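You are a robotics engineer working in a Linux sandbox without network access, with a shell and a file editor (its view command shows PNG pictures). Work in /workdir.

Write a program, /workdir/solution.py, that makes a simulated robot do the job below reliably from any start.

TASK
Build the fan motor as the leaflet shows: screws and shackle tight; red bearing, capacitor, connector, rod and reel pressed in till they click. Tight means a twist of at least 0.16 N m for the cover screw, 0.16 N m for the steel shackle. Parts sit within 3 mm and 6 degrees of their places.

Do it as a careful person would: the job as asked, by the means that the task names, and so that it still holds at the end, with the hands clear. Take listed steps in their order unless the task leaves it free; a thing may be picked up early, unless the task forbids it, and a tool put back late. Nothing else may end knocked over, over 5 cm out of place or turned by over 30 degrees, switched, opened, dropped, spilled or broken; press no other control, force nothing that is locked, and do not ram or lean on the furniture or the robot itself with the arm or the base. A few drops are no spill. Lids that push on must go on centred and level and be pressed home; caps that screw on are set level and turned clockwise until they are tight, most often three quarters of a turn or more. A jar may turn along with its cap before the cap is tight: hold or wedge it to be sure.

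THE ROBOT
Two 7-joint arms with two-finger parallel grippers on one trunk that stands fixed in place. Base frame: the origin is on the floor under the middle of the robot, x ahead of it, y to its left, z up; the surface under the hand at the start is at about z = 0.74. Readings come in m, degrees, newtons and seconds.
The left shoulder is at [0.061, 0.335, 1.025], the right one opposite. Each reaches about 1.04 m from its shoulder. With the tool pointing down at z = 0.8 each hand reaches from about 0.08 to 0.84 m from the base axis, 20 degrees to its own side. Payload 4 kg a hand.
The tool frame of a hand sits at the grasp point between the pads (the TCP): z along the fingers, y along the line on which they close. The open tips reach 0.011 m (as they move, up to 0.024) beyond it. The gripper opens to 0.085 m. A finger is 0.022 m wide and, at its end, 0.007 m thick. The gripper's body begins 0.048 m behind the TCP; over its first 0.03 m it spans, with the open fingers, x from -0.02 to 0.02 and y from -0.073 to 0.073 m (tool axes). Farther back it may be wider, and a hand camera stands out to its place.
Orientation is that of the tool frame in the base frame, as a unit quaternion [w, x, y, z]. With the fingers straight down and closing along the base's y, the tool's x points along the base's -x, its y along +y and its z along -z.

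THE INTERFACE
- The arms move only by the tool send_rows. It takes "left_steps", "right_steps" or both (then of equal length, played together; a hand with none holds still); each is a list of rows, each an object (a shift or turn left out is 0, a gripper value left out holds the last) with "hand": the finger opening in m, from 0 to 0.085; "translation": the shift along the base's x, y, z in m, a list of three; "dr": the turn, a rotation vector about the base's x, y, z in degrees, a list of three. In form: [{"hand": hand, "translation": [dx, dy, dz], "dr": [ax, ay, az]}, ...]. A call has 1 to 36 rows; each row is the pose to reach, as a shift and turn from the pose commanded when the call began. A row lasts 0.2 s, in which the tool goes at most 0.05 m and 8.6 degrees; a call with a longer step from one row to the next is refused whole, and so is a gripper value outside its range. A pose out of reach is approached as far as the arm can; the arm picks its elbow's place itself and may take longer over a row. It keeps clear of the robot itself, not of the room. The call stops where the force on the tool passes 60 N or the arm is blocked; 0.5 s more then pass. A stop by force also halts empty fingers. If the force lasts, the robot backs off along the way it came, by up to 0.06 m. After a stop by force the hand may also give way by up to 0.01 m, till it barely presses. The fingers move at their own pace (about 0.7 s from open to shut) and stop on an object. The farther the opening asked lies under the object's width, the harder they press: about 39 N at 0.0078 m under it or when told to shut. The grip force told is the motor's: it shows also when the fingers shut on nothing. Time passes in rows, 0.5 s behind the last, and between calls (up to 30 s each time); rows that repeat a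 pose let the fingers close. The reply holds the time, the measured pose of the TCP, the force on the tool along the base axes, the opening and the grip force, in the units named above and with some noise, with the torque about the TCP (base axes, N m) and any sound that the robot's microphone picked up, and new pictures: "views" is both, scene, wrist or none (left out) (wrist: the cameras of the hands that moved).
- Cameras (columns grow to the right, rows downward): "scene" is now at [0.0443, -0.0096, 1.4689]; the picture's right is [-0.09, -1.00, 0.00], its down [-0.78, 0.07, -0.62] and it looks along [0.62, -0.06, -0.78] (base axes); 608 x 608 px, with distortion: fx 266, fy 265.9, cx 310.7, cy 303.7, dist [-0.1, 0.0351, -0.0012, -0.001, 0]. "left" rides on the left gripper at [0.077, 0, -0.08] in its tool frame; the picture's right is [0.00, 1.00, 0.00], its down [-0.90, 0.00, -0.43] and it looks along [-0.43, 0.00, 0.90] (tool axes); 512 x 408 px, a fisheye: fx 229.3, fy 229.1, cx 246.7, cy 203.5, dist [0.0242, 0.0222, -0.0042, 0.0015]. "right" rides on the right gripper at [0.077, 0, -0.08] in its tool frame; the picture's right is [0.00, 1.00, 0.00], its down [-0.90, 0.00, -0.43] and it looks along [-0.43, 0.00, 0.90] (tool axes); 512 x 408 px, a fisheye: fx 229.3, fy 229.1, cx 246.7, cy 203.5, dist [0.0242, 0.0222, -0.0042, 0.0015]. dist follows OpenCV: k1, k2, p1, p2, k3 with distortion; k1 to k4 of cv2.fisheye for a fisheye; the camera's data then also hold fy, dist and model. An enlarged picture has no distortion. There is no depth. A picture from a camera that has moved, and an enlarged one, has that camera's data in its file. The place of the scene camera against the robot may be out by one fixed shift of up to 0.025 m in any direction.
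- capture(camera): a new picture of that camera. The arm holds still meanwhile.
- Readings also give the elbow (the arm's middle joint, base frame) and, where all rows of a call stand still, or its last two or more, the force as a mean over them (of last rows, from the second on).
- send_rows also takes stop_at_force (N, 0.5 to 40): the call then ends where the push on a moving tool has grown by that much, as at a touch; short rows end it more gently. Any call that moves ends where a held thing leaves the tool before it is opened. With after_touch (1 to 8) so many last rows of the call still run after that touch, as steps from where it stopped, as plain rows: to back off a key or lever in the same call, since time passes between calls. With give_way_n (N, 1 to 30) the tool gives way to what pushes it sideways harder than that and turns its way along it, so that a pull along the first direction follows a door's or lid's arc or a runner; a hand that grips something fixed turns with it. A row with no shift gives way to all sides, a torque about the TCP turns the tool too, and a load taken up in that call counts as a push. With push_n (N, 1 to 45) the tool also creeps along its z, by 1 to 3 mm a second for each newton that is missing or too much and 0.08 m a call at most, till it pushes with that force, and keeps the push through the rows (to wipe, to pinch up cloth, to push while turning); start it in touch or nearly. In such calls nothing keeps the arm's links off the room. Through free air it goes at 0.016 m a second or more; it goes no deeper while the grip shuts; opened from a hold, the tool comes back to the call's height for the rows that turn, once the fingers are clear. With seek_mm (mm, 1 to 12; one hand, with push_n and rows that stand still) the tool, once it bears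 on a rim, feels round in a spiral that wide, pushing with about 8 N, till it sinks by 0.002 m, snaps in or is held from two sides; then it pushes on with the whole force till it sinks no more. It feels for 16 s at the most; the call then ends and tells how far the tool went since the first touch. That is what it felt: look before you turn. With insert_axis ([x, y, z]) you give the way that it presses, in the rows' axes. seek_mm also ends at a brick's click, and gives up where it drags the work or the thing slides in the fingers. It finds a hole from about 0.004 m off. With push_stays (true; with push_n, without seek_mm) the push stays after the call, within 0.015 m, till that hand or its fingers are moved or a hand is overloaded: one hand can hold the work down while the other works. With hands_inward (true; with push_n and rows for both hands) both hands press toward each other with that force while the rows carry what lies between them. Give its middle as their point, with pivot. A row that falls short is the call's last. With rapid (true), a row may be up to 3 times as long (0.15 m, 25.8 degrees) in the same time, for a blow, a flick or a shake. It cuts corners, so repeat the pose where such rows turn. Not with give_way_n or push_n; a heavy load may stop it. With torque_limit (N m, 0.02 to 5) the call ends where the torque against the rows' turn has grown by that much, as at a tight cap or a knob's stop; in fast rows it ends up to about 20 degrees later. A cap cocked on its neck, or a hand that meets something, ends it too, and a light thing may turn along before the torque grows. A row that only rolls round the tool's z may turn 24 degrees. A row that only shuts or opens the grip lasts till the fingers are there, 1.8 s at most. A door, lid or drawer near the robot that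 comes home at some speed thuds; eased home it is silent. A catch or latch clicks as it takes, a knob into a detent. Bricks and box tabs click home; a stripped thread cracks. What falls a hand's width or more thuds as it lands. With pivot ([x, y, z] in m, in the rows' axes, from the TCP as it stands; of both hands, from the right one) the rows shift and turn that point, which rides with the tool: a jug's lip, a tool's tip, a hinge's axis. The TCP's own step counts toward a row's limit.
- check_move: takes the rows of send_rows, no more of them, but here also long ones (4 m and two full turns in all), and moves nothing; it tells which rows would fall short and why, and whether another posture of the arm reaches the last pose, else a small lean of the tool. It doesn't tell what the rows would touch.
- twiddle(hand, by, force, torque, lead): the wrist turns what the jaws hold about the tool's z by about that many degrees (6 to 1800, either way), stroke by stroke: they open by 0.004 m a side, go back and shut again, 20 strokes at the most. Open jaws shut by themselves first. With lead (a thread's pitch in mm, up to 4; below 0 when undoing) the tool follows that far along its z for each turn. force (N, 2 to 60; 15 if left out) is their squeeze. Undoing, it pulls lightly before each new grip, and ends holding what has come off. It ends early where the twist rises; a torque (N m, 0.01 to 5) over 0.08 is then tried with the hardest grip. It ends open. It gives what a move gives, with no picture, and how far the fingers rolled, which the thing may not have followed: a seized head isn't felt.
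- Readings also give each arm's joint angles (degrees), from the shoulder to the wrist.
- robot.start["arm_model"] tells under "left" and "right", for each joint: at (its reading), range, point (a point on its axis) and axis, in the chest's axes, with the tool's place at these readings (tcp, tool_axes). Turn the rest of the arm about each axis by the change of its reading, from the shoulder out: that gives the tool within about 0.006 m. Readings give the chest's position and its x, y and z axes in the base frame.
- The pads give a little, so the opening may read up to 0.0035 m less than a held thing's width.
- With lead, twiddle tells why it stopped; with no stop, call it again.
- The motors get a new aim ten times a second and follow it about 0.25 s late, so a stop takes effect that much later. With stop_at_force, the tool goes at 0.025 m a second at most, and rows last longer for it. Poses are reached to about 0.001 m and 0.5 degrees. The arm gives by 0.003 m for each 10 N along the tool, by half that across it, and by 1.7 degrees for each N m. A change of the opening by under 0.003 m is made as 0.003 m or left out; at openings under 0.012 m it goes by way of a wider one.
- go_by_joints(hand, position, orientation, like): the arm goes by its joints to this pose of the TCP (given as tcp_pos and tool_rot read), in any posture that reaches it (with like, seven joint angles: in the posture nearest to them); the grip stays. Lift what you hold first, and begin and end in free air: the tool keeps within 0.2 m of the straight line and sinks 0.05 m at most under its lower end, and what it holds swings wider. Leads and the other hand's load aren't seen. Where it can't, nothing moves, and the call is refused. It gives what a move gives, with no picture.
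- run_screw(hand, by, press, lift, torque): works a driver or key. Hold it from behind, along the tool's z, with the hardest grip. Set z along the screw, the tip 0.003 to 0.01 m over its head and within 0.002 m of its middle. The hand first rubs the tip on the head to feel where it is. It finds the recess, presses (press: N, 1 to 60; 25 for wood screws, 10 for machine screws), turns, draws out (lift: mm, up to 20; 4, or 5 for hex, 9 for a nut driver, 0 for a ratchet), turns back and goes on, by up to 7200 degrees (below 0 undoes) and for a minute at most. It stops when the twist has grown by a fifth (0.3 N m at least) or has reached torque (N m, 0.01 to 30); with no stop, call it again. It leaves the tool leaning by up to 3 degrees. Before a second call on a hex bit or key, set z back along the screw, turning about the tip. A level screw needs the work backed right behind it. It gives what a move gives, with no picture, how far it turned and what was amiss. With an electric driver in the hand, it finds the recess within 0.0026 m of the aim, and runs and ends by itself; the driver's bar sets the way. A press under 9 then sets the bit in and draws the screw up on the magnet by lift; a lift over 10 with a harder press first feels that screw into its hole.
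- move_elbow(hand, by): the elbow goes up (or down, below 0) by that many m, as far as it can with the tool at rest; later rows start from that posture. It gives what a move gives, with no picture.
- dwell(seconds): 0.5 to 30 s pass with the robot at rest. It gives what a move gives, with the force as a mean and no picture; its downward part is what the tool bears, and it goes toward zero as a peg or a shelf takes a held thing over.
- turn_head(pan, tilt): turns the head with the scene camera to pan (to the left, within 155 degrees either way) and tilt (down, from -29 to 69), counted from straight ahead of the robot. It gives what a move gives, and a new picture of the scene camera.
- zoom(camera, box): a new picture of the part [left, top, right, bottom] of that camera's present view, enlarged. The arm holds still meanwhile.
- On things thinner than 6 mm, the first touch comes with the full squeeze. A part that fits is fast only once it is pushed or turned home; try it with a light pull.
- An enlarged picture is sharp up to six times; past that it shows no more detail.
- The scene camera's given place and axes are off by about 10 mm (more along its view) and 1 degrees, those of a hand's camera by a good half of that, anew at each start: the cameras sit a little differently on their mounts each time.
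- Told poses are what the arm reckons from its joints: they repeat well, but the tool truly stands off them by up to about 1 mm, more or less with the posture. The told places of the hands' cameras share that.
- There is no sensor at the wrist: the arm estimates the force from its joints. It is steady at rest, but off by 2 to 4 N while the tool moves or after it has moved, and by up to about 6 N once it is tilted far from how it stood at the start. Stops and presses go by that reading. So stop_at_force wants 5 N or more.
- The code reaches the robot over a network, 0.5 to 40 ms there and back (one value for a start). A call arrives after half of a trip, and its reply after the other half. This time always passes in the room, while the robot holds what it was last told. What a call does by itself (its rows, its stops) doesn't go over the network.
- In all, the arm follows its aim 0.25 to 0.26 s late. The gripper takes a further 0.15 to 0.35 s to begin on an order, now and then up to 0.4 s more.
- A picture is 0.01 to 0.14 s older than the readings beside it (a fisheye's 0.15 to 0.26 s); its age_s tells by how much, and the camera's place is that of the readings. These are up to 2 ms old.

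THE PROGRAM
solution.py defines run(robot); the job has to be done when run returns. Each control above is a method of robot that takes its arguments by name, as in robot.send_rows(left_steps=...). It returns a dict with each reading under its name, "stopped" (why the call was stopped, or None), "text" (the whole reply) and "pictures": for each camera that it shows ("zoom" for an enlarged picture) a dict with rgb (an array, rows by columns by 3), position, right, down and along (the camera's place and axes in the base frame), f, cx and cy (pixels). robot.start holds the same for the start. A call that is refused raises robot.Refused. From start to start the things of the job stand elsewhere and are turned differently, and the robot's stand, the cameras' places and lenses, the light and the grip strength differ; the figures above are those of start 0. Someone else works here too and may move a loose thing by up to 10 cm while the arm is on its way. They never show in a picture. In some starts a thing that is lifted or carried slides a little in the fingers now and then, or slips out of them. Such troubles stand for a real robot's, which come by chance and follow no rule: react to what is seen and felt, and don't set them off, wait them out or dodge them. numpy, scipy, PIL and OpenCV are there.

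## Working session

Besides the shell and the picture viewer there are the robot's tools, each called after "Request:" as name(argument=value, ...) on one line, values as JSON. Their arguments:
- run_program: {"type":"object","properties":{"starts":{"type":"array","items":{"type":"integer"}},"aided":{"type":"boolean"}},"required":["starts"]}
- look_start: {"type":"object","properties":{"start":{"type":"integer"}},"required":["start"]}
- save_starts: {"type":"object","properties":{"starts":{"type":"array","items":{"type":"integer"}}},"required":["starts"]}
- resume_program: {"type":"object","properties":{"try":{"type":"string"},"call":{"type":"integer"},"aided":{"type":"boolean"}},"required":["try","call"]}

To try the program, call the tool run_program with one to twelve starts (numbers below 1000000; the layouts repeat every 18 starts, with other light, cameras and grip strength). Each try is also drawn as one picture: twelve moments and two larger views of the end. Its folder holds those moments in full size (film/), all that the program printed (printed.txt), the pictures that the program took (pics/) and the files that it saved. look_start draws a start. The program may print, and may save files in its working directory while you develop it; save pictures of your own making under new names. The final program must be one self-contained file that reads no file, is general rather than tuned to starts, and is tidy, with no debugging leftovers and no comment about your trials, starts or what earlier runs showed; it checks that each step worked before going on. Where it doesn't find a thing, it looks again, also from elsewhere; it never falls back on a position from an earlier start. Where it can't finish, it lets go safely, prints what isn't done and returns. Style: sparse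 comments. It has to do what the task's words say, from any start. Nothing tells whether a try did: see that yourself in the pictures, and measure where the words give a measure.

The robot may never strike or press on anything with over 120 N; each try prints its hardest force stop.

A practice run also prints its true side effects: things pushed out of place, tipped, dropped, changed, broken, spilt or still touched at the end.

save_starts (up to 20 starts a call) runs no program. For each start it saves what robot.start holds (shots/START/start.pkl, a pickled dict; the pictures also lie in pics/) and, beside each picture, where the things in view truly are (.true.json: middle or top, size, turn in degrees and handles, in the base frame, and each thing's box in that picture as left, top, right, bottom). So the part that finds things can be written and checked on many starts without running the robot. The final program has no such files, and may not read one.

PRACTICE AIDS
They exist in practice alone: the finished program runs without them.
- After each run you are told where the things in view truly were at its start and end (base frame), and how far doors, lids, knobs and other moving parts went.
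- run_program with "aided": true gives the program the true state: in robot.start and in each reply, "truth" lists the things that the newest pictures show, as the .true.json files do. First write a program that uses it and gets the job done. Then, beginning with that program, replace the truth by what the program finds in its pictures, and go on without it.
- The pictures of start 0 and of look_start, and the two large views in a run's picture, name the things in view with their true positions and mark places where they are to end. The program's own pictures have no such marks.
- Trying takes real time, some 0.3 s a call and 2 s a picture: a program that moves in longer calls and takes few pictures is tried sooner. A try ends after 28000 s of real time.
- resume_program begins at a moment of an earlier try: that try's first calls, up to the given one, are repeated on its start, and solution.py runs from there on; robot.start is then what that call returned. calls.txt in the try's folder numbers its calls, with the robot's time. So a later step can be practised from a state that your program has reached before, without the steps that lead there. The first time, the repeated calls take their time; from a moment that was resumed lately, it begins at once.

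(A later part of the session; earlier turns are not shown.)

```bash
cd /workdir; cat src/i_hands.py
```

```text
# ---------------------------------------------------------------- picking up and putting down

# Poses in the tool's frame: the one believed, and the one that the picture gave when it was last taken.
Load = namedtuple("Load", "name width pose pictured")


def fit_held(view, name, expected, tool, width, search):
    """The pose of a thing between the pads, where it may have turned a little and sunk."""
    if name in SCREWS:
        return fit_held_screw(view, expected, tool)
    shape, pads = SHAPES[name], tool((finger_tip(width) - 4) * Z)
    apt = np.array([4 if name == "ring" else 1.2, 2.5 if name in ("stator", "rod") else 5, 4, 0.7, 0.4, 3])
    firm, pivot = 0.25 / (apt * np.repeat([np.radians(shape.radius), 1], 3)) ** 2, expected.inv()(pads)

    def merit(pose, slack):
        change = np.r_[rotvec(pose.R @ expected.R.T) @ tool.R, (pose(pivot) - pads) @ tool.R]
        return support([view], shape, pose, slack) - 0.02 * np.log1p((change / apt) ** 2).sum()

    starts = [expected]
    if search:
        turns = [np.eye(3)] + [turn(tool.R[:, k], a * apt[k]) for k in range(3) for a in spread(0.6, 1.2, 2, 3)[1:]]
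        slid = [expected.turned(R, pads) - down * Z for R in turns for down in (0, 2, 4.5, 7, 10)]
        starts += sorted(slid, key=lambda pose: -merit(pose, 1))[:4]
    fits = [refine([view], shape, pose, 1.5 if search else 0.6, firm, tool.R, 7, expected, pivot) for pose in starts]
    return max(fits, key=lambda pose: merit(pose, 0.3))


def fit_held_screw(view, expected, tool):
    """The pose of a screw between the pads, where it turns easily; its height is kept."""
    shape, head, across = SHAPES["screw"], 13.5 * Z, tool.R[:, 1]
    skew = np.cross(across, expected.R[:, 2])
    if norm(skew) > 0.7:
        turns = [turn(across, a) @ turn(skew, b) for a in range(-36, 37, 3) for b in spread(4, 8, 12)]
    else:
        turns = [turn(tool.R[:, 0], a) @ turn(tool.R[:, 2], b) for a, b in itertools.product(spread(5, 10, 15), repeat=2)]

    def merit(pose):
        change = np.r_[angle(pose.R[:, 2], expected.R[:, 2]), (pose(head) - expected(head)) @ tool.R]
        return support([view], shape, pose) - 0.02 * np.log1p((change / (6, 1, 0.6, 2)) ** 2).sum()

    swept = sweep(view, shape, [expected.turned(R, expected(head)) for R in turns], 3.5, 0.2)
    starts = [expected] + [pose for _, pose in swept[:12]]
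    firm = (0.002, 0.002, 0.002, 0.01, 0.01, 0.5)
    return max((refine([view], shape, pose, 0.7, firm, rounds=5, pivot=head) for pose in starts), key=merit)


def fit_driver(view, expected, grip):
    """The pose of the screwdriver, turned about the grip so that the wings of its bit match a picture."""
    shape = SHAPES["bit"]
    spun = [expected @ Pose(R=turn(Z, a)) for a in range(0, 90, 6)]
    fits = [refine([view], shape, pose, 0.6, (0.3, 0.3, 0, 0, 0, 1e3), pivot=4 * Z)
            for _, pose in sweep(view, shape, spun, 10, 0.2)[:5]]
    tip = max(fits, key=lambda pose: support([view], shape, pose)).p
    return expected.turned(swing(expected.p - grip, tip - grip), grip)


def widest_play(ground, name, tool, width, most):
    """How far each finger can open beyond a thing, with some room to spare."""
    for play in np.arange(most, 3, -1.5):
        if clearance(ground, tool.R, tool.p, width, play, slack=2)[0] > floor_margin(name) - 1:
            return play
    return 3


class Hands(Workshop):
    def plan_move(self, name, seats, drop, entry, handicaps):
        """The next move toward a seat, which may be that of a neighbour that is in the way."""
        planner = Planner(self.arms, self.bench, name, seats, drop, handicaps, self.failed[name])
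        plan = planner.plan(self.make_ready, entry)
        if plan:
            return plan
        sites = np.array([self.places[name].p, self.places["base"].p, seats[0].p])

        def away(point):
            return np.linalg.norm((sites - point)[:, :2], axis=1).min()

        near = [other for other in self.loose() if other in self.places and other not in (name, "driver")]
        for other in sorted(near, key=lambda other: away(self.places[other].p) - SHAPES[other].radius)[:4]:
            if Planner(self.arms, self.bench, name, seats, drop, without=other).next_move():
                self.locate(other)
                places = free_places(self.bench.relief(), self.bench.board, min(SHAPES[other].radius, 35), 9)
                rests = [Pose(place) for place in sorted(places, key=away)[-2:]]
                plan = rests and Planner(self.arms, self.bench, other, rests, 0).plan(self.make_ready, 0)
                if plan:
                    return plan._replace(final=False)
        return planner.rough_plan(self.make_ready)

    def recheck(self, arm, name, pose):
        """The pose of a thing right under the hand, if it is still there."""
        shape, point = SHAPES[name], pose(SHAPES[name].middle)
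        if hidden(pose(shape.skin[::6]), arm.pose(arm.camera.p), np.concatenate(self.bench.triangles(name))).mean() > 0.85:
            return pose
        piece = self.finder.piece(arm.view(point, min(shape.radius + 14, 115)), name, point, 12)
        slid = [found for _, found in sweep(piece, shape, [pose], 5, np.clip(shape.radius / 25, 0.4, 1))]
        fits = [refine([piece], shape, start, 1.8, (1e3, 1e3, 0.01, 0, 0, 1e3)) for start in [pose] + slid]
        score, found = max(((likeness(piece, name, fit), fit) for fit in fits), key=lambda f: f[0])
        log("  recheck", name, score, found.p - pose.p)  #dev
        keep("recheck", piece, [(name, found)], before=pose)  #dev
        if score < 0.8 * LIKELY:
            raise Trouble(f"the {name} is no longer where it was")
        self.places[name] = found
        return found

    def pick(self, plan):
        arm, name, ground = plan.arm, plan.name, self.bench.relief(plan.name)
        tool = plan.start @ plan.grasp
        room = clearance(ground, tool.R, tool.p, plan.width, 3)[0]
        self.failed[name].append(tool.R)
        self.travel(arm, way_in(tool, 45), plan.width + 2 * widest_play(ground, name, tool, plan.width, 9))
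        pose = self.recheck(arm, name, plan.start)
        tool = pose @ plan.grasp
        arm.move(way_in(tool, 40))
        if all(arm.feel(way_in(tool, 3), force) > 2.5 for force in (7, 10)):
            raise Trouble(f"the fingers met something on the way to the {name}")
        arm.settle(way_in(tool, 2.5), lift=0.4)
        if room < 1.2:
            touched = arm.feel(tool - 4 * Z, 6) > 0.9
            higher = (arm.pose.p[2] - tool.p[2] + room) * touched
            log("  touch", higher, room, arm.read("wrist_force"))  #dev
            arm.move(arm.aim.at_height(tool.p[2] + higher + 1.0 - room))
            pose = self.recheck(arm, name, pose)
            arm.settle(pose @ plan.grasp + (np.clip(higher, -2.5, 2.5) + 0.5 - room) * Z, lift=0)
        else:
            arm.move(tool)
        self.close_on(arm, name, plan.width, pose)
        self.failed[name].clear()

    def lift(self, arm):
        arm.move(way_in(arm.aim, 30), step=15)

    def close_on(self, arm, name, width, pose):
        """Grips a thing and measures how it sits between the pads."""
        shape = SHAPES[name]
        arm.grip(0)
        log("  grip", name, arm.width, width, arm.pose.p, arm.pose.R[:, 2], *told(self, name, pose))  #dev
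        if not width - 3.6 < arm.width < width + (4 if name == "ring" else 1.8):
            raise Trouble(f"the fingers did not close on the {name}")
        del self.places[name]
        view = self.sight(arm, name, pose(shape.middle), min(shape.radius + 10, 100))
        pose = refine([view], shape, pose, 2, (0.3, 0.3, 0.01, 0, 0, 100))
        pictured = fit_held(view, name, pose, arm.pose, width, False)
        pose = pictured if name in SCREWS else pose
        arm.load = Load(name, width, arm.pose.inv() @ pose, arm.pose.inv() @ pictured)
        log("  held", arm.load.pose(shape.middle), arm.load.pictured(shape.middle), pose.tilt, support([view], shape, pictured))  #dev
        keep("held", view, [(name, pose)])  #dev

    def holds(self, arm):
        return arm.load is not None and arm.width > arm.load.width - 4.5

    def gauge(self, arm):
        """Notes how far the load has slid in the fingers."""
        load, tool = arm.load, arm.pose
        if not self.holds(arm):
            raise Trouble(f"the {load.name} has left the fingers")
        shape, expected = SHAPES[load.name], tool @ load.pictured
        view = arm.view(expected(shape.middle), min(shape.radius + 16, 100))
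        found = fit_held(view, load.name, expected, tool, load.width, True)
        shift = np.linalg.norm(view.project(found(shape.skin)) - view.project(expected(shape.skin)), axis=1)
        shift = shift.mean() / view.scale(found.p)
        log("  gauge", shift, tool.inv()(found(shape.middle)) - load.pictured(shape.middle), rotvec(tool.R.T @ found.R @ load.pictured.R.T), support([view], shape, found), arm.width)  #dev
        keep("gauge", view, [(load.name, found)], before=expected)  #dev
        if shift > 0.15 or load.name in SCREWS:
            pictured = tool.inv() @ found
            arm.load = load._replace(pose=pictured @ load.pictured.inv() @ load.pose, pictured=pictured)
        log("  in hand", *told(self, load.name, arm.pose @ arm.load.pose))  #dev

    def release(self, arm, lands=None):
        load, ground = arm.load, self.bench.relief()
        arm.grip(load.width + 2 * widest_play(ground, load.name, arm.pose + 2 * Z, load.width, 6))
        self.places[load.name], arm.load = lands or arm.pose @ load.pose, None
        arm.move(way_in(arm.aim, 45), step=20)

    def put_down(self, arm, target):
        self.travel(arm, target @ arm.load.pose.inv() + 25 * Z)
        self.gauge(arm)
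        tool = target @ arm.load.pose.inv()
        arm.move(tool + 12 * Z)
        arm.feel(tool - 3 * Z, 6)
        arm.move(arm.aim + 0.6 * Z)
        log("  put", (arm.pose @ arm.load.pose).p - target.p)  #dev
        self.release(arm, target)

    def relay(self, plan):
        """Puts the load where the next grasp gets at it."""
        self.lift(plan.arm)
        if plan.target:
            self.put_down(plan.arm, plan.target)
        else:
            self.lay_aside(plan.arm)

    def lay_aside(self, arm):
        """Puts the load down on a free place; what would stand on end is leant over."""
        load, ground, options = arm.load, self.bench.relief(), []
        shape = SHAPES[load.name]
        on_end = arm.holds_from_behind or load.name in SCREWS and (arm.pose @ load.pose).tilt > 150
        places = free_places(ground, self.bench.board, min(shape.radius, 80), 3)
        for place, yaw, lean in itertools.product(places, range(-180, 180, 30), (-60, 60) if on_end else (0,)):
            target = Pose(R=turn(Z, yaw) @ arm.pose.R @ turn(Y, lean) @ load.pose.R)
            target += place - target(shape.middle)
            target -= ground.gap(target(shape.skin)) * Z
            tool = target @ load.pose.inv()
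            hand_down = max(-clearance(ground, tool.R, tool.p, load.width, 3)[0], 0)
            options.append((arm.strain(tool.R, tool.p) + abs(yaw) / 60 + hand_down, target + hand_down * Z))
        for cost, target in sorted(options, key=lambda option: option[0])[:5]:
            if cost < 25 and arm.reaches([target @ load.pose.inv()]):
                return self.put_down(arm, target)
        arm.feel(arm.aim - 170 * Z)
        self.release(arm)

    def recover(self, arm, keep_driver):
        """Empties a hand without dropping anything and lifts it clear."""
        arm.aim = arm.pose
        if arm.load and not self.holds(arm):
            shape, last = SHAPES[arm.load.name], arm.pose @ arm.load.pose
            self.places[arm.load.name] = self.bench.relief().rest(shape, last.R, last(shape.middle))
            arm.load = None
        if arm.load:
            self.lift(arm)
            if not (keep_driver and arm.holds_from_behind):
                self.lay_aside(arm)
        elif not arm.parked and arm.aim.p[2] < 1080:
            if arm.read("grasp_force") > 5 and arm.width > 2:
                arm.grip(arm.width + 10)
            arm.move(arm.aim - 60 * arm.aim.R[:, 2] if arm.aim.R[2, 2] > -0.45 else way_in(arm.aim, 30), step=20)
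```

```bash
cd /workdir; cat src/g_plan.py
```

```text
# ---------------------------------------------------------------- grasps and paths

# The tool's pose in the thing's frame; a grasp that is not final only serves to lay the thing down anew.
Grasps = namedtuple("Grasps", "R p width cost final")
Plan = namedtuple("Plan", "arm name grasp width start target final")
ALL_ROUND = range(-180, 180, 10)
FLANKED = {"reel": "shackle"}  # the fingers pass closer by this host than a relief can tell


def pinches(width, centre, half, depths, leans=(0,), sideways=(0,), R=np.eye(3), final=range(-180, 180)):
    """Grasps that close along y of R on a patch of contact. Depths are those of the tips past its centre."""
    contacts = np.mgrid[-1:1:7j, 0:1, -1:1:9j].reshape(3, -1).T * (half[0], 0, half[1])
    for lean, aside, depth in itertools.product(leans, sideways, depths):
        tool = turn(Y, lean) @ DOWN
        x, _, z = (contacts @ tool).T
        share = np.clip(np.minimum(11 - abs(x - aside), depth - z) / 2.5, 0, 1).mean()
        if share > (0.15 if half[0] else 0.3):
            place = centre + R @ tool @ (aside, 0, depth - finger_tip(width))
            yield R @ tool, place, width, 3 * (1 - share) ** 2 + (aside / 15) ** 2, lean in final and share > 0.3


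def grasps(*groups):
    return Grasps(*map(np.array, zip(*itertools.chain(*groups))))


def spread(*offsets):
    return (0, *offsets, *(-offset for offset in offsets))


def box_grasps(x, y, z):
    options = dict(depths=(-4, -1, 2, 5, 8, 11), sideways=spread(3, 6, 10, 15))
    return grasps(pinches(2 * x, z * Z, (y, z), leans=ALL_ROUND, R=turn(Z, 90), final=(0,), **options),
                  pinches(2 * y, z * Z, (x, z), leans=ALL_ROUND, final=(), **options),
                  pinches(2 * z, z * Z, (x, y), leans=ALL_ROUND[::3], R=ON_BACK, final=(), **options))


def race_grasps(width, height):
    return grasps(pinches(width, height / 2 * Z, (0, height / 2 - 0.5), (1, 2, 3.2), range(-100, 101, 10),
                          spread(4, 7), final=(-10, 0, 10)))


def stem_grasps(width, centre, half, depths):
    return grasps(pinches(width, centre * Z, (0, half), depths),
                  pinches(width, centre * Z, (0, half), (3, 6), [a for a in range(-110, 111, 10) if abs(a) > 20], final=()))


GRASPS = {
    "red bearing": race_grasps(32, 10),
    "blue bearing": race_grasps(35, 11),
    "spacer": race_grasps(22.8, 8),
    "ring": grasps(*(pinches(12.7, (0, 67.6, 7), (0, 7), (1, 3), R=turn(Z, a)) for a in (0, 180))),
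    "stator": stem_grasps(14.8, 79, 13, (13,)),
    "cover": grasps(*(pinches(48.2, 30 * Z, (0, 5), (4.3,), R=turn(Z, a)) for a in range(0, 120, 15))),
    "bracket": grasps(*(pinches(23.2, 14.4 * Z, (0, 4), (4,), R=turn(Z, a)) for a in (-90, 90))),
    "capacitor": box_grasps(18, 8.5, 13),
    "connector": box_grasps(14, 6.5, 9),
    "rod": stem_grasps(20.5, 105, 10, (10,)),
    "canopy": stem_grasps(35.8, 71, 7, (7,)),
    "shackle": grasps(pinches(29, 34 * Z, (12, 14), (12,), R=turn(Z, 90)),
                      *(pinches(width, 26 * Z, (13, 14), (-1, 2, 5, 8, 11), ALL_ROUND, spread(3, 6, 10, 15), R, ())
                        for width, R in ((29, turn(Z, 90)), (29.8, np.eye(3))))),
    "reel": grasps(pinches(33.4, 18 * Z, (0, 9), (4, 7), (60, 70, 80, 90, 100, 110, 120), final=(90,))),
    "driver": grasps(*(pinches(28.4, 124 * Z, (0, 9), (4, 6, 8, 10), (-90, -80, -70), R=turn(Z, a)) for a in spread(11))),
    **dict.fromkeys(SCREWS, grasps(
        pinches(9, 13.5 * Z, (0, 1.5), np.arange(2, 5.1, 0.6), range(-180, 180, 5), spread(2, 4, 5, 6, 7, 8), final=range(-25, 16)),
        pinches(4.8, 5 * Z, (0, 4), (1.8, 2.6), (-110, -100, -90, 90, 100, 110), spread(2, 4, 6, 8), final=()),
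        *(pinches(16.3, 8 * Z, (0, 2), (1.5, 2.3, 3), range(-40, 41, 5), spread(3, 5, 7),
                  turn(Y, 10.5) @ turn(Z, -90) @ ON_BACK @ turn(Z, a), ()) for a in (0, 180)))),
}


def spins(count):
    return np.array([turn(Z, 360 * i / count) for i in range(count)])


# The turns about its middle that leave a thing looking the same.
SYMMETRIES = {name: spins(24) for name in GRASPS}
SYMMETRIES.update(cover=spins(3), bracket=spins(1), capacitor=spins(2), connector=spins(2), shackle=spins(2), driver=spins(1),
                  reel=np.concatenate([spins(24), spins(24) @ OVERTURNED]))


def levelled(name, pose):
    """The same pose, spun so that the y axis of a round thing lies level."""
    if len(SYMMETRIES[name]) < 24 and name != "driver" or min(pose.tilt, 180 - pose.tilt) < 2:
        return pose
    y = unit(np.cross(Z, pose.R[:, 2]))
    return Pose(pose.p, np.c_[np.cross(y, pose.R[:, 2]), y, pose.R[:, 2]])


def clearance(ground, R, p, width, play, thorough=True, slack=1):
    """How far the hand could sink at each of the tool's poses."""
    R, p = np.reshape(R, (-1, 3, 3)).transpose(0, 2, 1).astype(np.float32), np.reshape(p, (-1, 1, 3)).astype(np.float32)
    gaps = np.zeros(len(R))
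    fingers, body = hand_points(round(float(width), 1), play, thorough)
    for first in range(0, len(R), 200):
        some = slice(first, first + 200)
        gaps[some] = np.minimum(ground.widened(slack).gap(fingers @ R[some] + p[some]),
                                ground.widened(8 + slack).gap(body @ R[some] + p[some]) - 2)
    return gaps


def floor_margin(name):
    """The tips have to go right down to the floor for a screw."""
    return 0.15 if name in SCREWS else 1.25


def way_in(tool, height):
    """The pose from which the open fingers slide down on either side of a thing."""
    return tool + height * unit(Z - tool.R[2, 1] * tool.R[:, 1])


def path(arm, ground, start, goal, load=()):
    """Corners of a path that arches just enough to clear everything."""
    cloud = np.vstack([*(points[::3] for points in hand_points(0, 42)), *load])
    poses = [start] + arm.route([goal], 25, 12, start)
    clear = np.array([pose.p[2] + 18 - ground.widened(18).gap(pose(cloud)) for pose in poses])
    if clear.max() > 1250:
        raise Trouble("there is no clear way")
    arch = [min(920, *(end.p[2] + norm(flat(pose.p - end.p)) for end in (start, goal))) for pose in poses]
    heights = np.max([ndimage.maximum_filter1d(clear, 3), arch, [pose.p[2] for pose in poses]], 0)
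    corners = [0]
    while corners[-1] < len(poses) - 1:
        rises = heights[corners[-1] + 1:] + 0.5 - heights[corners[-1]]
        run = np.arange(1, len(rises) + 1)
        corners.append(corners[-1] + run[(rises + 2) / run >= (rises / run).max()][-1])
    return [poses[i].at_height(heights[i]) for i in corners] + [goal]


class Holds:
    """The cost of each grasp on a thing in one of some poses, by arm, grasp and pose."""

    def __init__(self, arms, name, poses, ground, thorough, drop=0, rise=0, watched=False):
        self.thorough, self.given = thorough, poses
        table, middle = GRASPS[name], SHAPES[name].middle
        self.poses = [pose @ Pose(middle - R @ middle, R) for pose in poses for R in SYMMETRIES[name]]
        turns, places = np.array([q.R for q in self.poses]), np.array([q.p for q in self.poses]) + drop * Z
        lean = np.degrees(np.arccos(np.clip(-table.R[:, :, 2] @ turns[:, 2].T, -1, 1)))
        skew = np.degrees(np.arcsin(np.clip(abs(table.R[:, :, 1] @ turns[:, 2].T), 0, 1)))
        self.grasp, self.pose = np.nonzero((lean < 62) & (skew < (28 if thorough else 5)))
        self.R = turns[self.pose] @ table.R[self.grasp]
        self.p = places[self.pose] + np.einsum("kij,kj->ki", turns[self.pose], table.p[self.grasp])
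        cost = ((lean / 45) ** 2 + (skew / 12) ** 2)[self.grasp, self.pose]
        steepness = self.R[:, 2] @ (0.6, 0, -0.8)
        self.blind = np.where(steepness > 0.42, 3 * np.maximum(0.8 - steepness, 0), np.inf)
        if watched:
            point, eyes = poses[0](middle), self.p + self.R @ arms[0].camera.p
            cost += self.blind + 8 * (ground.gap(point + np.linspace(0.05, 0.7, 30)[:, None] * (eyes - point)[:, None]) < -1)
        self.cost = cost + np.array([np.maximum(arm.strain(self.R, self.p), arm.strain(self.R, self.p + rise * Z)) for arm in arms])
        checks = [(3, False, 1, np.inf)] + [(3, True, 1, np.inf), (6, True, 3, 1.0)] * thorough
        for width, (play, dense, slack, penalty) in itertools.product(np.unique(table.width), checks):
            open_ = np.flatnonzero(np.isfinite(self.cost).any(0) & (table.width[self.grasp] == width))
            gaps = clearance(ground, self.R[open_], self.p[open_], width, play, dense, slack)
            self.cost[:, open_[gaps < floor_margin(name) + 0.3 * (not thorough)]] += penalty
        self.count = len(table.cost)

    def best(self, extra=0):
        """The least cost by arm and grasp."""
        least = np.full((2, self.count), np.inf)
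        for side in range(2):
            np.minimum.at(least[side], self.grasp, self.cost[side] + extra)
        return least

    def choose(self, side, grasp, like=None):
        options = np.flatnonzero(self.grasp == grasp)
        turning = 0 if like is None else 0.3 * (3 - np.einsum("kij,ij->k", self.R[options], like))
        return options[np.argmin(self.cost[side, options] + turning)]

    def avoid(self, side, R, penalty=np.inf):
        self.cost[side, np.einsum("kij,ij->k", self.R, R) > 2.93] += penalty


def free_places(ground, board, radius, count):
    """Places on the board with the most level room round them."""
    free = (abs(ground.heights - board.p[2]) < 0.7).astype(np.uint8)
    room, places = cv2.distanceTransform(free, cv2.DIST_L2, 3), []
    x, y = np.indices(room.shape) + (ground.corner - board.p[:2])[:, None, None]
    score = np.where(room > radius + 12, np.minimum(room, radius + 50) - 0.06 * np.hypot(2 * x + 40, y), -np.inf)
    while len(places) < count and np.isfinite(score.max()):
        best = np.unravel_index(score.argmax(), score.shape)
        places.append(board.p + (x[best], y[best], 0))
        score[np.hypot(x - x[best], y - y[best]) < 110] = -np.inf
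    return places


def rough_pinches(name, pose):
    """The tool's poses, widths and costs of all sorts of pinches on a thing as it lies."""
    middle = pose(SHAPES[name].middle)
    for yaw, lean, aside in itertools.product(range(0, 360, 10), spread(20, 40), spread(3, 6, 8, 10, 12)):
        R = tool_turn(yaw) @ turn(Y, lean)
        points = (pose(SHAPES[name].skin) - middle) @ R
        covered = abs(points[:, 0] - aside) < 11
        points, share = points[covered], covered.mean()
        if share < 0.3 or np.ptp(points[:, 1]) > 60:
            continue
        low, high = points[:, 1].min(), points[:, 1].max()
        near, far = points[points[:, 1] < low + 0.4].mean(0), points[points[:, 1] > high - 0.4].mean(0)
        cost = (angle(far - near, Y) / 15) ** 2 + (aside / 7) ** 2 + (lean / 30) ** 2 + 3 * (1 - share)
        width = round(high - low)
        for depth in (0.7, 1.5, 3, 6):
            place = aside, (low + high) / 2, max(near[2], far[2]) + depth - finger_tip(width)
            yield Pose(middle + R @ place, R), width, cost + 2 / depth


class Planner:
    """Finds a grasp that takes a thing to one of its seats, or else to a rest from which it gets there."""

    def __init__(self, arms, bench, name, seats, drop, handicaps=(0, 0), failed=(), without=None):
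        self.arms, self.name, self.table = arms, name, GRASPS[name]
        self.board, self.ground, self.pose = bench.board, bench.relief(name, without), bench.places[name]
        self.start = Holds(arms, name, [levelled(name, bench.places[name])], self.ground, True, watched=True)
        for R in failed:
            self.start.avoid(slice(None), R, 2)
        seated = seats[0](SHAPES[name].skin)
        rise = self.ground.widened(6).at(np.vstack([seated, seated.mean(0)])).max() + 18 - seated[:, 2].min()
        self.seats = Holds(arms, name, seats, bench.relief(name, without, FLANKED.get(name)), True, drop, rise - drop)
        self.seats.cost[:, ~self.table.final[self.seats.grasp]] = np.inf
        self.own = self.table.cost + np.array(handicaps)[:, None]
        self.rests = None

    def list_rests(self):
        shape, self.rests = SHAPES[self.name], []
        faces = [(face, span) for face, span in LOOKS[self.name].faces if face is not OVERTURNED]
        for place, (face, span) in itertools.product(free_places(self.ground, self.board, shape.radius, 4), faces):
            rest = self.ground.rest(shape, face, place) if face is not STANDING else Pose(place)
            for yaw in range(0, span if face is STANDING else 360, 30):
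                pose = levelled(self.name, rest.turned(turn(Z, yaw), place))
                self.rests.append(Holds(self.arms, self.name, [pose], self.ground, False))

    def next_move(self):
        """The arm, the grasp and the holds at the end of the first move of the cheapest way."""
        while True:
            first, last = self.start.best() + self.own, self.seats.best()
            if self.rests is None and (first + last).min() > 7:
                self.list_rests()
            ends = [self.seats] + (self.rests or [])
            costs, picks = np.array([end.best() for end in ends]), np.array([end.best(end.blind) for end in ends])
            onward = np.r_[0, np.full(len(ends) - 1, np.inf)]
            for _ in range(3):
                after = (costs + onward[:, None, None]).min(0) + self.table.cost
                onward[1:] = 4 + (picks[1:] + after).min((1, 2), initial=np.inf)
            total = first + costs + onward[:, None, None]
            if not np.isfinite(total.min()):
                return None
            end, side, grasp = np.unravel_index(total.argmin(), total.shape)
            if ends[end].thorough:
                return side, grasp, ends[end]
            self.rests[end - 1] = Holds(self.arms, self.name, ends[end].given, self.ground, True)

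    def rough_plan(self, make_ready):
        """Any pinch that gets the thing out of an awkward place."""
        options = [(cost + arm.strain(tool.R, tool.p), arm, tool, width)
                   for tool, width, cost in rough_pinches(self.name, self.pose)
                   if clearance(self.ground, tool.R, tool.p, width, 3)[0] > floor_margin(self.name) for arm in self.arms]
        for cost, arm, tool, width in sorted(options, key=lambda option: option[0])[:25]:
            make_ready(arm)
            with contextlib.suppress(Trouble):
                if np.isfinite(cost) and arm.reaches(path(arm, self.ground, arm.aim, way_in(tool, 45)) + [tool]):
                    return Plan(arm, self.name, self.pose.inv() @ tool, width, self.pose, None, False)
        raise Trouble(f"the fingers cannot get at the {self.name}")

    def plan(self, make_ready, entry):
        for side, index, end in itertools.islice(iter(self.next_move, None), 25):
            arm, grasp = self.arms[side], Pose(self.table.p[index], self.table.R[index])
            source = self.start.choose(side, index)
            sink = end.choose(side, index, self.start.R[source])
            plan = Plan(arm, self.name, grasp, self.table.width[index], self.start.poses[self.start.pose[source]],
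                        end.poses[end.pose[sink]], end is self.seats)
            make_ready(arm)
            pick, put = plan.start @ grasp, plan.target @ grasp
            corners, blame = [], (self.start, pick.R)
            try:
                corners += path(arm, self.ground, arm.aim, way_in(pick, 45)) + [pick]
                if arm.reaches(corners):
                    blame, load = (end, put.R), [grasp.inv()(SHAPES[self.name].skin)]
                    corners += path(arm, self.ground, way_in(pick, 30), put + (entry * plan.final + 25) * Z, load) + [put]
                    if arm.reaches(corners):
                        return plan
            except Trouble:
                pass
            blame[0].avoid(side, blame[1])
        return None
```

```bash
cd /workdir; cat src/f_find.py; cat src/h_look.py
```

```text
# ---------------------------------------------------------------- finding things

STANDING, ON_SIDE, ON_BACK, OVERTURNED = np.eye(3), turn(Y, 90), turn(X, 90), turn(Y, 180)

# Colours (the first one is searched for), the radii of that patch, and each resting face with its range of yaw.
Looks = namedtuple("Looks", "colours radii faces")
LOOKS = {
    "cover": Looks(("cream",), (0, 80), ((STANDING, 120),)),
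    "stator": Looks(("copper", "grey"), (25, 58), ((STANDING, 1),)),
    "canopy": Looks(("brown", "dark brown"), (0, 50), ((STANDING, 1), (ON_SIDE, 360))),
    "ring": Looks(("white", "grey"), (60, 75), ((STANDING, 1),)),
    "bracket": Looks(("white", "grey"), (0, 42), ((STANDING, 360),)),
    "rod": Looks(("dark brown", "brown", "grey"), (0, 14), ((STANDING, 1), (ON_SIDE, 360))),
    "driver": Looks(("orange", "grey"), (0, 12), ((ON_SIDE, 360),)),
    "capacitor": Looks(("yellow",), (0, 17), ((STANDING, 180), (ON_BACK, 180), (ON_SIDE, 180))),
    "connector": Looks(("green", "brass"), (0, 12), ((STANDING, 180), (ON_BACK, 180), (ON_SIDE, 180))),
    "red bearing": Looks(("red", "grey"), (8, 14), ((STANDING, 1), (ON_SIDE, 180))),
    "blue bearing": Looks(("blue", "grey"), (9, 15), ((STANDING, 1), (ON_SIDE, 180))),
    "spacer": Looks(("brass",), (6, 12), ((STANDING, 1), (ON_SIDE, 180))),
    "reel": Looks(("black", "grey"), (0, 14), ((ON_SIDE, 180),)),
    "shackle": Looks(("grey",), (0, 17), ((STANDING, 180), (ON_SIDE, 360), (ON_BACK, 360), (OVERTURNED, 180))),
    **dict.fromkeys(SCREWS, Looks(("grey",), (0, 5), ((ON_SIDE, 360), (OVERTURNED, 1)))),
}
LIKELY = 0.36


def grown(mask, pixels):
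    return cv2.dilate(mask.astype(np.uint8), np.ones((2 * pixels + 1,) * 2, np.uint8)) > 0


def likeness(piece, name, pose):
    """How well a pose explains the edges and the colours of a picture; about 1 for a plain match."""
    outline = piece.covered(pose(SHAPES[name].triangles))
    inside, coloured = outline & (piece.votes != 0), piece.votes > 0
    near = cv2.distanceTransform((~inside).astype(np.uint8), cv2.DIST_L2, 3) < 7 * piece.scale(pose.p)
    overlap = (inside & coloured).sum() / max((inside | coloured & near).sum(), 0.7 * outline.sum(), 1)
    return (min(support([piece], SHAPES[name], pose, 0.4), 1.3) + overlap) / 2


def fit_level(views, shape, pose):
    """Fits a level part at its known height; it may have been pushed round a little."""
    fits = [refine(views, shape, pose.turned(turn(Z, a), pose.p), 3.5, (1e4, 1e4, 0.002, 0.02, 0.02, 100), rounds=8)
            for a in (0, -2.5, 2.5, -5, 5)]
    return max(fits, key=lambda fit: support(views, shape, fit) - 0.004 * abs(wrap(fit.yaw - pose.yaw)))


def right_way_up(views, name, pose, before):
    """Turns a box end for end where the dots of its top, or else what was known before, say so."""
    shape = SHAPES[name]
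    other = pose.turned(turn(pose.R[:, 1], 180), pose(shape.middle))
    facing, view, shown = max(((unit(v.camera.p - q(shape.middle)) @ q.R[:, 2], v, q) for v in views for q in (pose, other)),
                              key=lambda option: option[0])
    on, beside = (shown([(x, side * y, shape.high[2]) for x in DOTS[name] for side in (-1, 1)]) for y in (0.5, 4.3))
    if facing < 0.3 or not view.sees(np.vstack([on, beside])).all():
        return pose if pose.R[:, 2] @ before.R[:, 2] > 0 else other
    difference = view.sample(view.tones(), on[None])[0] - view.sample(view.tones(), beside[None])[0]
    dotted = np.median(np.linalg.norm(difference, axis=1)) > 0.3
    return shown if dotted else (other if shown is pose else pose)


class Finder:
    def __init__(self, bench):
        self.bench = bench

    def votes(self, view, name, colours, by_all):
        """1 where a picture has the colours, -1 where not, and 0 on other things, or only on those of like colours."""
        others = [other for other in self.bench.places if other in LOOKS and other != name or other == "base"]
        front = view.frontmost([self.bench.places[other](SHAPES[other].triangles) for other in others] + [view.hand])
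        floor, leaflet = map(view.covered, self.bench.backdrop)
        dull = view.mask("grey", "cream")
        for _ in range(int(min(12 * abs(view.scale(self.bench.board.p)), 60)) * floor.any()):
            floor = grown(floor, 1) & dull
        shown = neutral = False
        for colour in colours:
            alike = [by_all or colour in LOOKS.get(other, LOOKS["cover"]).colours for other in others]
            explained = grown(np.array(alike + [True, False])[front], 2)
            shown, neutral = shown | view.mask(colour) & ~explained & ~leaflet & ~floor, neutral | explained
        return np.where(shown, 1, neutral - 1.0).astype(np.float32)

    def sightings(self, views, name, by_all):
        """Places where the views show an unexplained patch of the thing's colour, best first."""
        (inner, outer), middle = LOOKS[name].radii, self.bench.board.p
        cell, ground, found, places = max(1, outer / 14), self.bench.relief(name), [], []
        reach = int((1.5 * outer + 4) / cell)
        r = np.hypot(*np.mgrid[-reach:reach + 1, -reach:reach + 1]) * cell
        core = (r >= inner) & (r <= outer)
        kernel = (core - 0.35 * ((r > 1.15 * outer + 2) & (r < reach * cell) | (r < 0.8 * inner))) / core.sum()
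        z = middle[2] + min(SHAPES[name].middle[2], LOOKS[name].radii[1], 35)
        for view in views:
            corners = view.on_plane([(0, 0), (0, view.size[1]), (view.size[0], 0), view.size], z)[:, :2]
            low, high = np.clip([corners.min(0), corners.max(0)], middle[:2] - (350, 590), middle[:2] + (450, 590))
            if min(high - low) < 20:
                continue
            grid = np.mgrid[low[0]:high[0]:cell, low[1]:high[1]:cell, z:z + 1].transpose(1, 2, 3, 0)[:, :, 0]
            shine = 1 + 2 * np.clip(view.tones()[..., 2], 0, 1)
            patch = shine * (self.votes(view, name, LOOKS[name].colours[:1], by_all) > 0)
            response = cv2.filter2D(view.sample(patch, grid), -1, kernel, borderType=cv2.BORDER_CONSTANT)
            peaks = (response > 0.15) & (response == cv2.dilate(response, np.ones((reach, reach), np.uint8)))
            for strength, place in zip(response[peaks], grid[peaks]):
                lower = view.on_plane(view.project(place), z - 12)
                steep = unit(view.camera.p - place)[2]
                found.append((strength * steep ** 2, lower if ground.at(lower) < middle[2] - 6 else place))
        for _, place in sorted(found, key=lambda f: -f[0]):
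            if all(norm(place - other) > 0.6 * outer + 5 for other in places):
                places.append(place)
        return places

    def rests(self, name, place, ground):
        """The poses in which a thing may lie at about a place."""
        shape, poses = SHAPES[name], []
        level, step = ground.is_level(place, shape.radius + 3), 5 if shape.radius > 100 else 12
        for face, span in LOOKS[name].faces:
            for yaw in range(0, span, step):
                if level and yaw:
                    poses.append(poses[-1].turned(turn(Z, step), poses[-1](shape.middle)))
                    continue
                tried = []
                for shift in [0 * X] if level else [0 * X, 6 * X, -6 * X, 6 * Y, -6 * Y]:
                    pose = ground.rest(shape, turn(Z, yaw) @ face, place + shift)
                    if all(angle(pose.R[2], other.R[2]) > 7 or abs(pose.p[2] - other.p[2]) > 4 for other in tried):
                        tried.append(pose)
                poses += tried
        for hole in self.holes(name, place, 12):
            poses += [Pose(hole)] + [Pose(hole + Z, turn(Z, yaw) @ turn(Y, by)) for by in (24, 42) for yaw in range(0, 360, 30)]
        return poses

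    def holes(self, name, place, reach):
        """Where the foot of a screw would be in the holes near a place."""
        holes = list(self.bench.board(STRIP_HOLES))
        if "cover" in self.bench.places:
            holes += [self.bench.places["cover"](ear.p) for ear in EARS]
        return [hole for hole in holes if name in SCREWS and norm(flat(hole - place)) < reach]

    def in_hole(self, name, pose):
        return pose.tilt < 50 and bool(self.holes(name, pose.p, 4))

    def piece(self, view, name, place, span):
        piece = view.around(place, SHAPES[name].radius + span + 4, self.bench.triangles(name))
        piece.votes = self.votes(piece, name, LOOKS[name].colours, False)
        return piece

    def best_pieces(self, views, name, place, span):
        """The best piece of picture from each of the two best standpoints."""
        radius = min(SHAPES[name].radius, 95)
        probes = place + radius * np.array([turn(Z, a) @ X * r for a in range(0, 360, 45) for r in (0.4, 1)])
        others, ranked, chosen = self.bench.triangles(name), [], []
        for view in views:
            if view.sees(probes).mean() > 0.4:
                shown = view.around(place, radius + 10, others).sees(probes).mean()
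                ranked.append((shown ** 4 * view.scale(place) * unit(view.camera.p - place)[2] ** 3, shown, view))
        for _, shown, view in sorted(ranked, key=lambda r: -r[0]):
            if not chosen or shown > 0.8 and norm(view.camera.p - chosen[0].camera.p) > 50:
                chosen.append(view)
        return [self.piece(view, name, place, span) for view in chosen[:2]]

    def fit(self, pieces, name, place, span, guesses=()):
        """The likeness and the pose of a thing within span of a place in the first piece."""
        shape, ground, first, best = SHAPES[name], self.bench.relief(name), pieces[0], (0, None)
        poses = [pose + flat(first.on_plane(first.project(place), pose(shape.middle)[2]) - pose(shape.middle))
                 for pose in self.rests(name, place, ground)]
        ranked = sweep(first, shape, poses + list(guesses), span, np.clip(shape.radius / 25, 0.4, 2))
        for _, pose in ranked[:8]:
            pose = refine([first], shape, pose, 1 + shape.radius / 25, (1e3, 1e3, 0, 0, 0, 1e3), rounds=4)
            rested = refine([first], shape, ground.rest(shape, pose.R, pose(shape.middle)), 1.5,
                            (1e3, 1e3, 0, 0, 0, 1e3), rounds=4)
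            in_hole = self.in_hole(name, pose)
            misplaced = pose.tilt / 8 if in_hole else min(norm(rested(shape.middle) - pose(shape.middle)), 10)
            for candidate, penalty in ((pose, 0.015 * misplaced), (rested, 0))[:2 - in_hole]:
                fits = [candidate] + [refine([piece], shape, candidate, 2.5, (1e3, 1e3, 1e3, 0, 0, 1e3), rounds=4)
                                      for piece in pieces[1:]]
                scores = [likeness(piece, name, fit) for piece, fit in zip(pieces, fits)]
                score = np.average(scores, weights=(2, 1)[:len(scores)]) - penalty
                best = max(best, (score, candidate), key=lambda b: b[0])
        return best

    def fit_resting(self, pieces, name, pose):
        """Fits a pose closely; on uneven ground it may tilt."""
        shape = SHAPES[name]
        resting = refine(pieces, shape, pose, 1.5, (1e3, 1e3, 0, 0, 0, 20))
        if self.bench.relief(name).is_level(pose(shape.middle), shape.radius + 3) or pose.tilt < 5 and self.in_hole(name, pose):
            return resting
        free = refine(pieces, shape, pose, 2 + shape.radius / 25, (0.02, 0.02, 0, 0, 0, 0.5), rounds=9)
        return free if support(pieces, shape, free) > 1.07 * support(pieces, shape, resting) else resting

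    def fit_seated(self, pieces, name, seat):
        """The likeness and the pose of a thing that is in a seat or stuck on the way in."""
        shape = SHAPES[name]
        turns = [np.eye(3)] + [turn(axis, by) for axis in (X, Y, Z) for by in (-6, -3, 3, 6)]
        starts = [seat.turned(R, seat(shape.middle)) + lift * Z for R in turns for lift in (0, 3, 6)]
        starts = [seat] + sorted(starts, key=lambda pose: -support(pieces, shape, pose, 1))[:3]
        tilting = 2 / shape.radius ** 1.5
        fits = [refine(pieces, shape, pose, 2, (tilting, tilting, 0.002, 0, 0, 0.1), rounds=8, prior=seat) for pose in starts]
        pose = max(fits, key=lambda pose: support(pieces, shape, pose))
        return np.mean([likeness(piece, name, pose) for piece in pieces]), pose

    def host_error(self, views, host, place, radius):
        """How far a mounted part shows off its known pose; views differ with the arm's posture."""
        known, others = self.bench.places[host], self.bench.triangles(host)
        seen = fit_level([view.around(place, radius, others) for view in views], SHAPES[host], known)
        log("  host seen", host, seen(known.inv()(place)) - place, seen.yaw - known.yaw)  #dev
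        return seen @ known.inv()

    def study(self, views, name, seat, host):
        """Fits a known thing anew in close views, the first from above; False if it is not there."""
        shape, places, before = SHAPES[name], self.bench.places, self.bench.places[name]
        place, span = before(shape.middle), 7 + 0.15 * shape.radius
        others = self.bench.triangles("board")
        nearby = [view.around(place, shape.radius + 35, others) for view in views]
        places["board"] = refine(nearby, SHAPES["board"], places["board"], 4, (1e5, 1e5, 1e3, 3, 3, 1e4))
        if seat and host in ("cover", "bracket"):
            error = self.host_error(views, host, place, shape.radius + 30).inv()
            for view in views:
                view.camera, view.hand, view.blockers = error @ view.camera, error(view.hand), error(view.blockers)
        pieces = [self.piece(view, name, place, span) for view in views]
        score, pose = self.fit(pieces, name, place, span, [before])
        seated = self.fit_seated(pieces, name, seat) if seat else (0, None)
        log("  likeness", score, seated[0])  #dev
        if max(score, seated[0]) < LIKELY:
            return False
        pose = seated[1] if seat and seated[0] > score - 0.05 else self.fit_resting(pieces, name, pose)
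        places[name] = right_way_up(pieces, name, pose, before) if name in DOTS else pose
        return True

    def find(self, views, name, least=LIKELY, by_all=True, avoid=()):
        """Looks for a thing in the views and notes where it is."""
        self.bench.places.pop(name, None)
        span, best = 6 + 0.3 * SHAPES[name].radius, (least, None)
        places = [p for p in self.sightings(views, name, by_all) if all(norm(flat(p - q)) > span + 4 for q in avoid)]
        for place in places[:14]:
            pieces = self.best_pieces(views, name, place, span)
            best = max(best, self.fit(pieces, name, place, span) if pieces else best, key=lambda b: b[0])
            if best[0] > 0.7:
                break
        if best[1] is not None:
            self.bench.places[name] = best[1]
        return best[0]
# ---------------------------------------------------------------- looking round

def board_in_scene(picture):
    """About where the middle of the green board is, from the scene camera."""
    view = View(picture)
    grid = np.mgrid[100:1000:4, -800:800:4, 750:751].transpose(1, 2, 3, 0)[:, :, 0].astype(float)
    pixels = cv2.projectPoints(view.camera.inv()(grid).reshape(-1, 1, 3), np.zeros(3), np.zeros(3), lens_matrix(picture),
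                               np.array(picture["dist"], float))[0].reshape(*grid.shape[:2], 2)
    red, green, blue = np.log(cv2.remap(view.rgb, pixels.astype(np.float32), None, cv2.INTER_LINEAR) + 10.0).transpose(2, 0, 1)
    greenish = np.clip((green - red) * 4, 0, 1) * np.clip((green - blue) * 8 + 0.5, 0, 1)
    inner, outer = (cv2.boxFilter(greenish, -1, size, normalize=False, borderType=cv2.BORDER_CONSTANT)
                    for size in ((195, 80), (215, 100)))
    return Pose(grid[np.unravel_index((2 * inner - outer).argmax(), inner.shape)])


class Workshop:
    """Both arms, and what they know of the bench."""

    def __init__(self, robot):
        readings = dict(robot.start)
        self.arms = [Arm(robot, side, readings) for side in ("left", "right")]
        self.mounted, self.searches, self.failed = ["base"], Counter(), defaultdict(list)
        self.bench = self.finder = self.places = None

    def other(self, arm):
        return self.arms[arm is self.arms[0]]

    def arm_for(self, point):
        """The arm on a point's side; near the middle, the one that is at work."""
        divide = 0.4 * self.bench.board.p[1] - sum(90 * arm.sign for arm in self.arms if not arm.parked)
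        return self.arms[int(point[1] < divide)]

    def travel(self, arm, goal, width=None):
        arm.unflip()
        load = [arm.load.pose(SHAPES[arm.load.name].skin)] if arm.load else []
        rise, *rest = path(arm, self.bench.relief(), arm.aim, goal, load)
        if width is not None and rise.p[2] > arm.aim.p[2] + 10:
            arm.move(rise)
        arm.move(rise, *rest, width=width, step=35 if arm.load else 45)

    def park(self, arm):
        if not arm.parked:
            self.travel(arm, arm.park)

    def make_ready(self, arm):
        self.park(self.other(arm))
        arm.unflip()

    def begin(self):
        for arm in self.arms:
            arm.move(arm.pose.at_height(arm.park.p[2]), arm.park)
        scene = self.arms[0].call("capture", camera="scene")["pictures"]["scene"]
        base = board_in_scene(scene) @ BASE_ON_BOARD
        first = self.calibrate(self.arms[0], base)
        second = self.calibrate(self.arms[1], first)
        base = Pose((first.p + second.p) / 2, turn(Z, (first.yaw + second.yaw) / 2))
        for arm, wall in zip(self.arms, ROOM):
            arm.room = arm.sign * (base.p[1] + wall) - 130
        self.bench = Bench(base @ BASE_ON_BOARD.inv())
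        self.finder, self.places = Finder(self.bench), self.bench.places
        self.places["base"] = base
        self.find_leaflet(scene)
        views = self.survey(0)
        self.places["board"] = refine(views, SHAPES["board"], self.bench.board, 5, (1e4, 1e4, 0, 0, 0, 1e4))
        self.bench.find_backdrop(views)
        self.find_all(views)

    def calibrate(self, arm, base):
        """Finds how a hand's camera sits, from views all round the lower cover."""
        shape, views = SHAPES["base"], []
        ahead = bearing_of(base.p - arm.shoulder) + 180
        for roll, height, lean in ((0, 290, 0), (-110, 220, 22), (-110, 108, 0), (0, 108, 0), (110, 108, 0), (110, 220, 22)):
            R = tool_turn(ahead + roll) @ turn(Y, lean)
            goal = arm.seeing(base(shape.middle) - R @ arm.camera.R[:, 2] * height, R) if lean else Pose(base(height * Z), R)
            goal = arm.eased(goal, base.p)
            arm.move(goal, goal, width=85)
            views.append(arm.view(base(shape.middle), 105 if views else 170))
            if len(views) == 1:
                base = sweep(views[0], shape, [base], 70, 2)[0][1]
        base, arm.mount = calibrate(views, shape, base)
        if support(views, shape, base) < 0.3:
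            raise Trouble("the lower cover is not to be seen")
        arm.tint = np.median(views[0].sample(views[0].tones(), base(np.c_[circle_of(360, 110), np.zeros(360)])[None])[0], 0)
        log("calibrated", arm.side, base.p, base.yaw, support(views, shape, base))  #dev
        level = Pose(arm.aim.p, tool_turn(tool_yaw(arm.aim.R)))
        arm.move(level.at_height(base.p[2] + 220), arm.park)
        return base

    def find_leaflet(self, scene):
        """The scene camera's place is known only roughly, so the leaflet is measured against the board."""
        board, shape = self.bench.board, SHAPES["leaflet"]
        region = window(scene, View(scene).camera.inv()(board((130, 0, 60))), 400)
        view = View(self.arms[0].call("zoom", camera="scene", box=region)["pictures"]["zoom"])
        seen = sweep(view, SHAPES["board"], [board @ Pose(dz * Z) for dz in range(-40, 41, 10)], 70, 3)[0][1]
        seen = refine([view], SHAPES["board"], seen, 10, (0.1, 0.1, 0, 0, 0, 0))
        guesses = [seen @ Pose((228, 0, -12), turn(Z, yaw)) for yaw in range(-18, 19, 3)]
        brightness = view.tones()[..., 2]
        view.votes = np.where(brightness > np.percentile(brightness, 70), 0.3, -0.3).astype(np.float32)
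        found = refine([view], shape, sweep(view, shape, guesses, 120, 3)[0][1], 8, (1e3, 1e3, 0, 0, 0, 1e3), seen.R)
        self.places["leaflet"] = board @ seen.inv() @ found
        log("leaflet", self.places["leaflet"].p - board.p, self.places["leaflet"].yaw, support([view], shape, found, 2))  #dev
        keep("leaflet", view, [("board", seen), ("leaflet", found)])  #dev

    def standpoints(self, arm, point, distance, slopes, dislike=lambda eyes: 0):
        """Poses from which the camera sees a point at these angles to the fingers, which lean only if they must."""
        ground, sideways = self.bench.relief(), unit(np.cross(Z, point - arm.shoulder))
        for lean in (0, 15, 30, 45):
            options = []
            for yaw, farther in itertools.product(range(0, 360, 30), (1, 1.2, 1.45, 1.8)):
                R = turn(sideways, -lean) @ tool_turn(yaw)
                eyes = [point - distance * farther * turn(R[:, 1], -slope) @ R[:, 2] for slope in slopes]
                poses = [arm.seeing(eye, R) for eye in eyes]
                turns, places = np.array([R] * len(poses)), np.array([pose.p for pose in poses])
                cost = arm.strain(turns, places).mean() + 3 * farther + abs(wrap(yaw - tool_yaw(arm.aim.R))) / 300
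                if np.isfinite(cost) and clearance(ground, turns, places, 85, 0, slack=12).min() > 15:
                    options.append((cost + dislike(eyes) + (angle(eyes[-1] - point, Z) / 50) ** 4, poses))
            for _, poses in sorted(options, key=lambda option: option[0])[:4]:
                if arm.reaches(path(arm, ground, arm.aim, poses[0]) + poses[1:]):
                    return poses
        raise Trouble("there is no standpoint for the camera")

    def overview(self, arm, point):
        self.make_ready(arm)
        self.travel(arm, self.standpoints(arm, point, 300, (4,))[0], 85)
        views = [arm.view(point, radius) for radius in (135, 240)]
        [keep("over", v, [], places=self.places, floor=self.bench.backdrop) for v in views]  #dev
        return views

    def survey(self, round_):
        """Pictures of the whole table from above; each round takes other standpoints."""
        views, columns = [], ((0, 210, 420), (105, 315, 500))[round_ % 2]
        rows = ((-105, 100), (-160, 0, 130))[round_ % 2]
        for arm in self.arms:
            for i, y in enumerate(columns[::-1]):
                for x in rows[::1 if i % 2 else -1]:
                    if y or (x > 0) == (arm.sign > 0):
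                        with contextlib.suppress(Trouble):
                            views += self.overview(arm, self.bench.board((x, arm.sign * y, 0)))
        return views

    def loose(self):
        held = [arm.load.name for arm in self.arms if arm.load]
        return [name for name in LOOKS if name not in self.mounted + held]

    def find_all(self, views):
        for name in self.loose():
            self.places.pop(name, None)
        for name in self.loose():
            score = self.finder.find(views, name)
            log("found", name, score, *told(self, name))  #dev

    def study(self, name, seats, host):
        """Looks closely at a thing, from above and aslant; False if it is not where it was."""
        shape, pose = SHAPES[name], self.places[name]
        point, others = pose(shape.middle), np.concatenate(self.bench.triangles(name))
        seat = next((seat for seat in seats if norm(seat(shape.middle) - point) < 10), None)
        first = self.arm_for(point)

        def dislike(eyes):
            covered = np.mean([hidden(pose(shape.skin[::6]), eye, others).mean() for eye in eyes])
            return 12 * covered - 3 * (name in DOTS) * abs(unit(eyes[1] - point) @ pose.R[:, 2])

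        for arm in (first, self.other(first)):
            with contextlib.suppress(Trouble):
                self.make_ready(arm)
                views = []
                for standpoint in self.standpoints(arm, point, max(175, 130 + shape.radius), (5, 35), dislike):
                    self.travel(arm, standpoint, 85)
                    views.append(arm.view(point, shape.radius + 30))
                found = self.finder.study(views, name, seat, host)
                log("study", name, found, *told(self, name))  #dev
                [keep("study", v, [(name, self.places[name])], name=name, places=self.places, before=pose) for v in views]  #dev
                return found
        return False

    def locate(self, name, seats=(), host=None):
        """Finds a thing: where it was, then round about, then anywhere."""
        if name in self.places and self.study(name, seats, host):
            return
        last, middle = self.places.pop(name, None), SHAPES[name].middle
        for round_ in range(last is None, 4):
            if round_:
                self.searches[name] += 1
                if self.searches[name] > 6:
                    break
                views = self.survey(self.searches[name])
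                self.find_all(views)
            else:
                point = np.r_[last(middle)[:2], self.bench.board.p[2]]
                try:
                    views = self.overview(self.arm_for(point), point)
                except Trouble:
                    continue
            mistaken = []
            for least, by_all in ((LIKELY, True), (LIKELY, False), (0.18, True), (0.18, True), (0.18, False)):
                score = self.finder.find(views, name, least, by_all, mistaken)
                log("sought", name, round_, least, by_all, score, *told(self, name))  #dev
                if name in self.places:
                    if self.study(name, seats, host):
                        return
                    mistaken.append(self.places.pop(name)(middle))
        raise Trouble(f"the {name} is nowhere to be seen")

    def sight(self, arm, name, point, radius):
        """A picture in which everything but one thing counts as being in the way."""
        load = [(arm.pose @ arm.load.pose)(SHAPES[arm.load.name].triangles)] if arm.load and arm.load.name != name else []
        return arm.view(point, radius).around(point, 2 * radius, self.bench.triangles(name) + load)

    def move_motor(self, change):
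        self.places.update({name: change @ self.places[name] for name in self.mounted})

    def measure_motor(self, arm):
        anchor = "cover" if "cover" in self.mounted else "base"
        shape, before = SHAPES[anchor], self.places[anchor]
        view = self.sight(arm, anchor, before(shape.middle), 100)
        found = fit_level([view], shape, before)
        log("  motor", found.p - before.p, found.yaw - before.yaw, support([view], shape, found))  #dev
        keep("motor", view, [(anchor, found)], before=before)  #dev
        self.move_motor(found @ before.inv())

    def measure(self, arm, name, point, radius):
        """Measures a mounted part closely round a point."""
        view, before = self.sight(arm, name, point, radius), self.places[name]
        spin = 0.01 if name in ("bracket", "shackle") else 1e3
        found = refine([view], SHAPES[name], before, 2.2, (1e3, 1e3, spin, 0.05, 0.05, 100))
        log("  host", name, found.p - before.p, found.yaw, support([view], SHAPES[name], found))  #dev
        keep("host", view, [(name, found)], before=before)  #dev
        if name == "cover":
            self.move_motor(Pose(found.p - before.p))
        else:
            self.places[name] = found
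```

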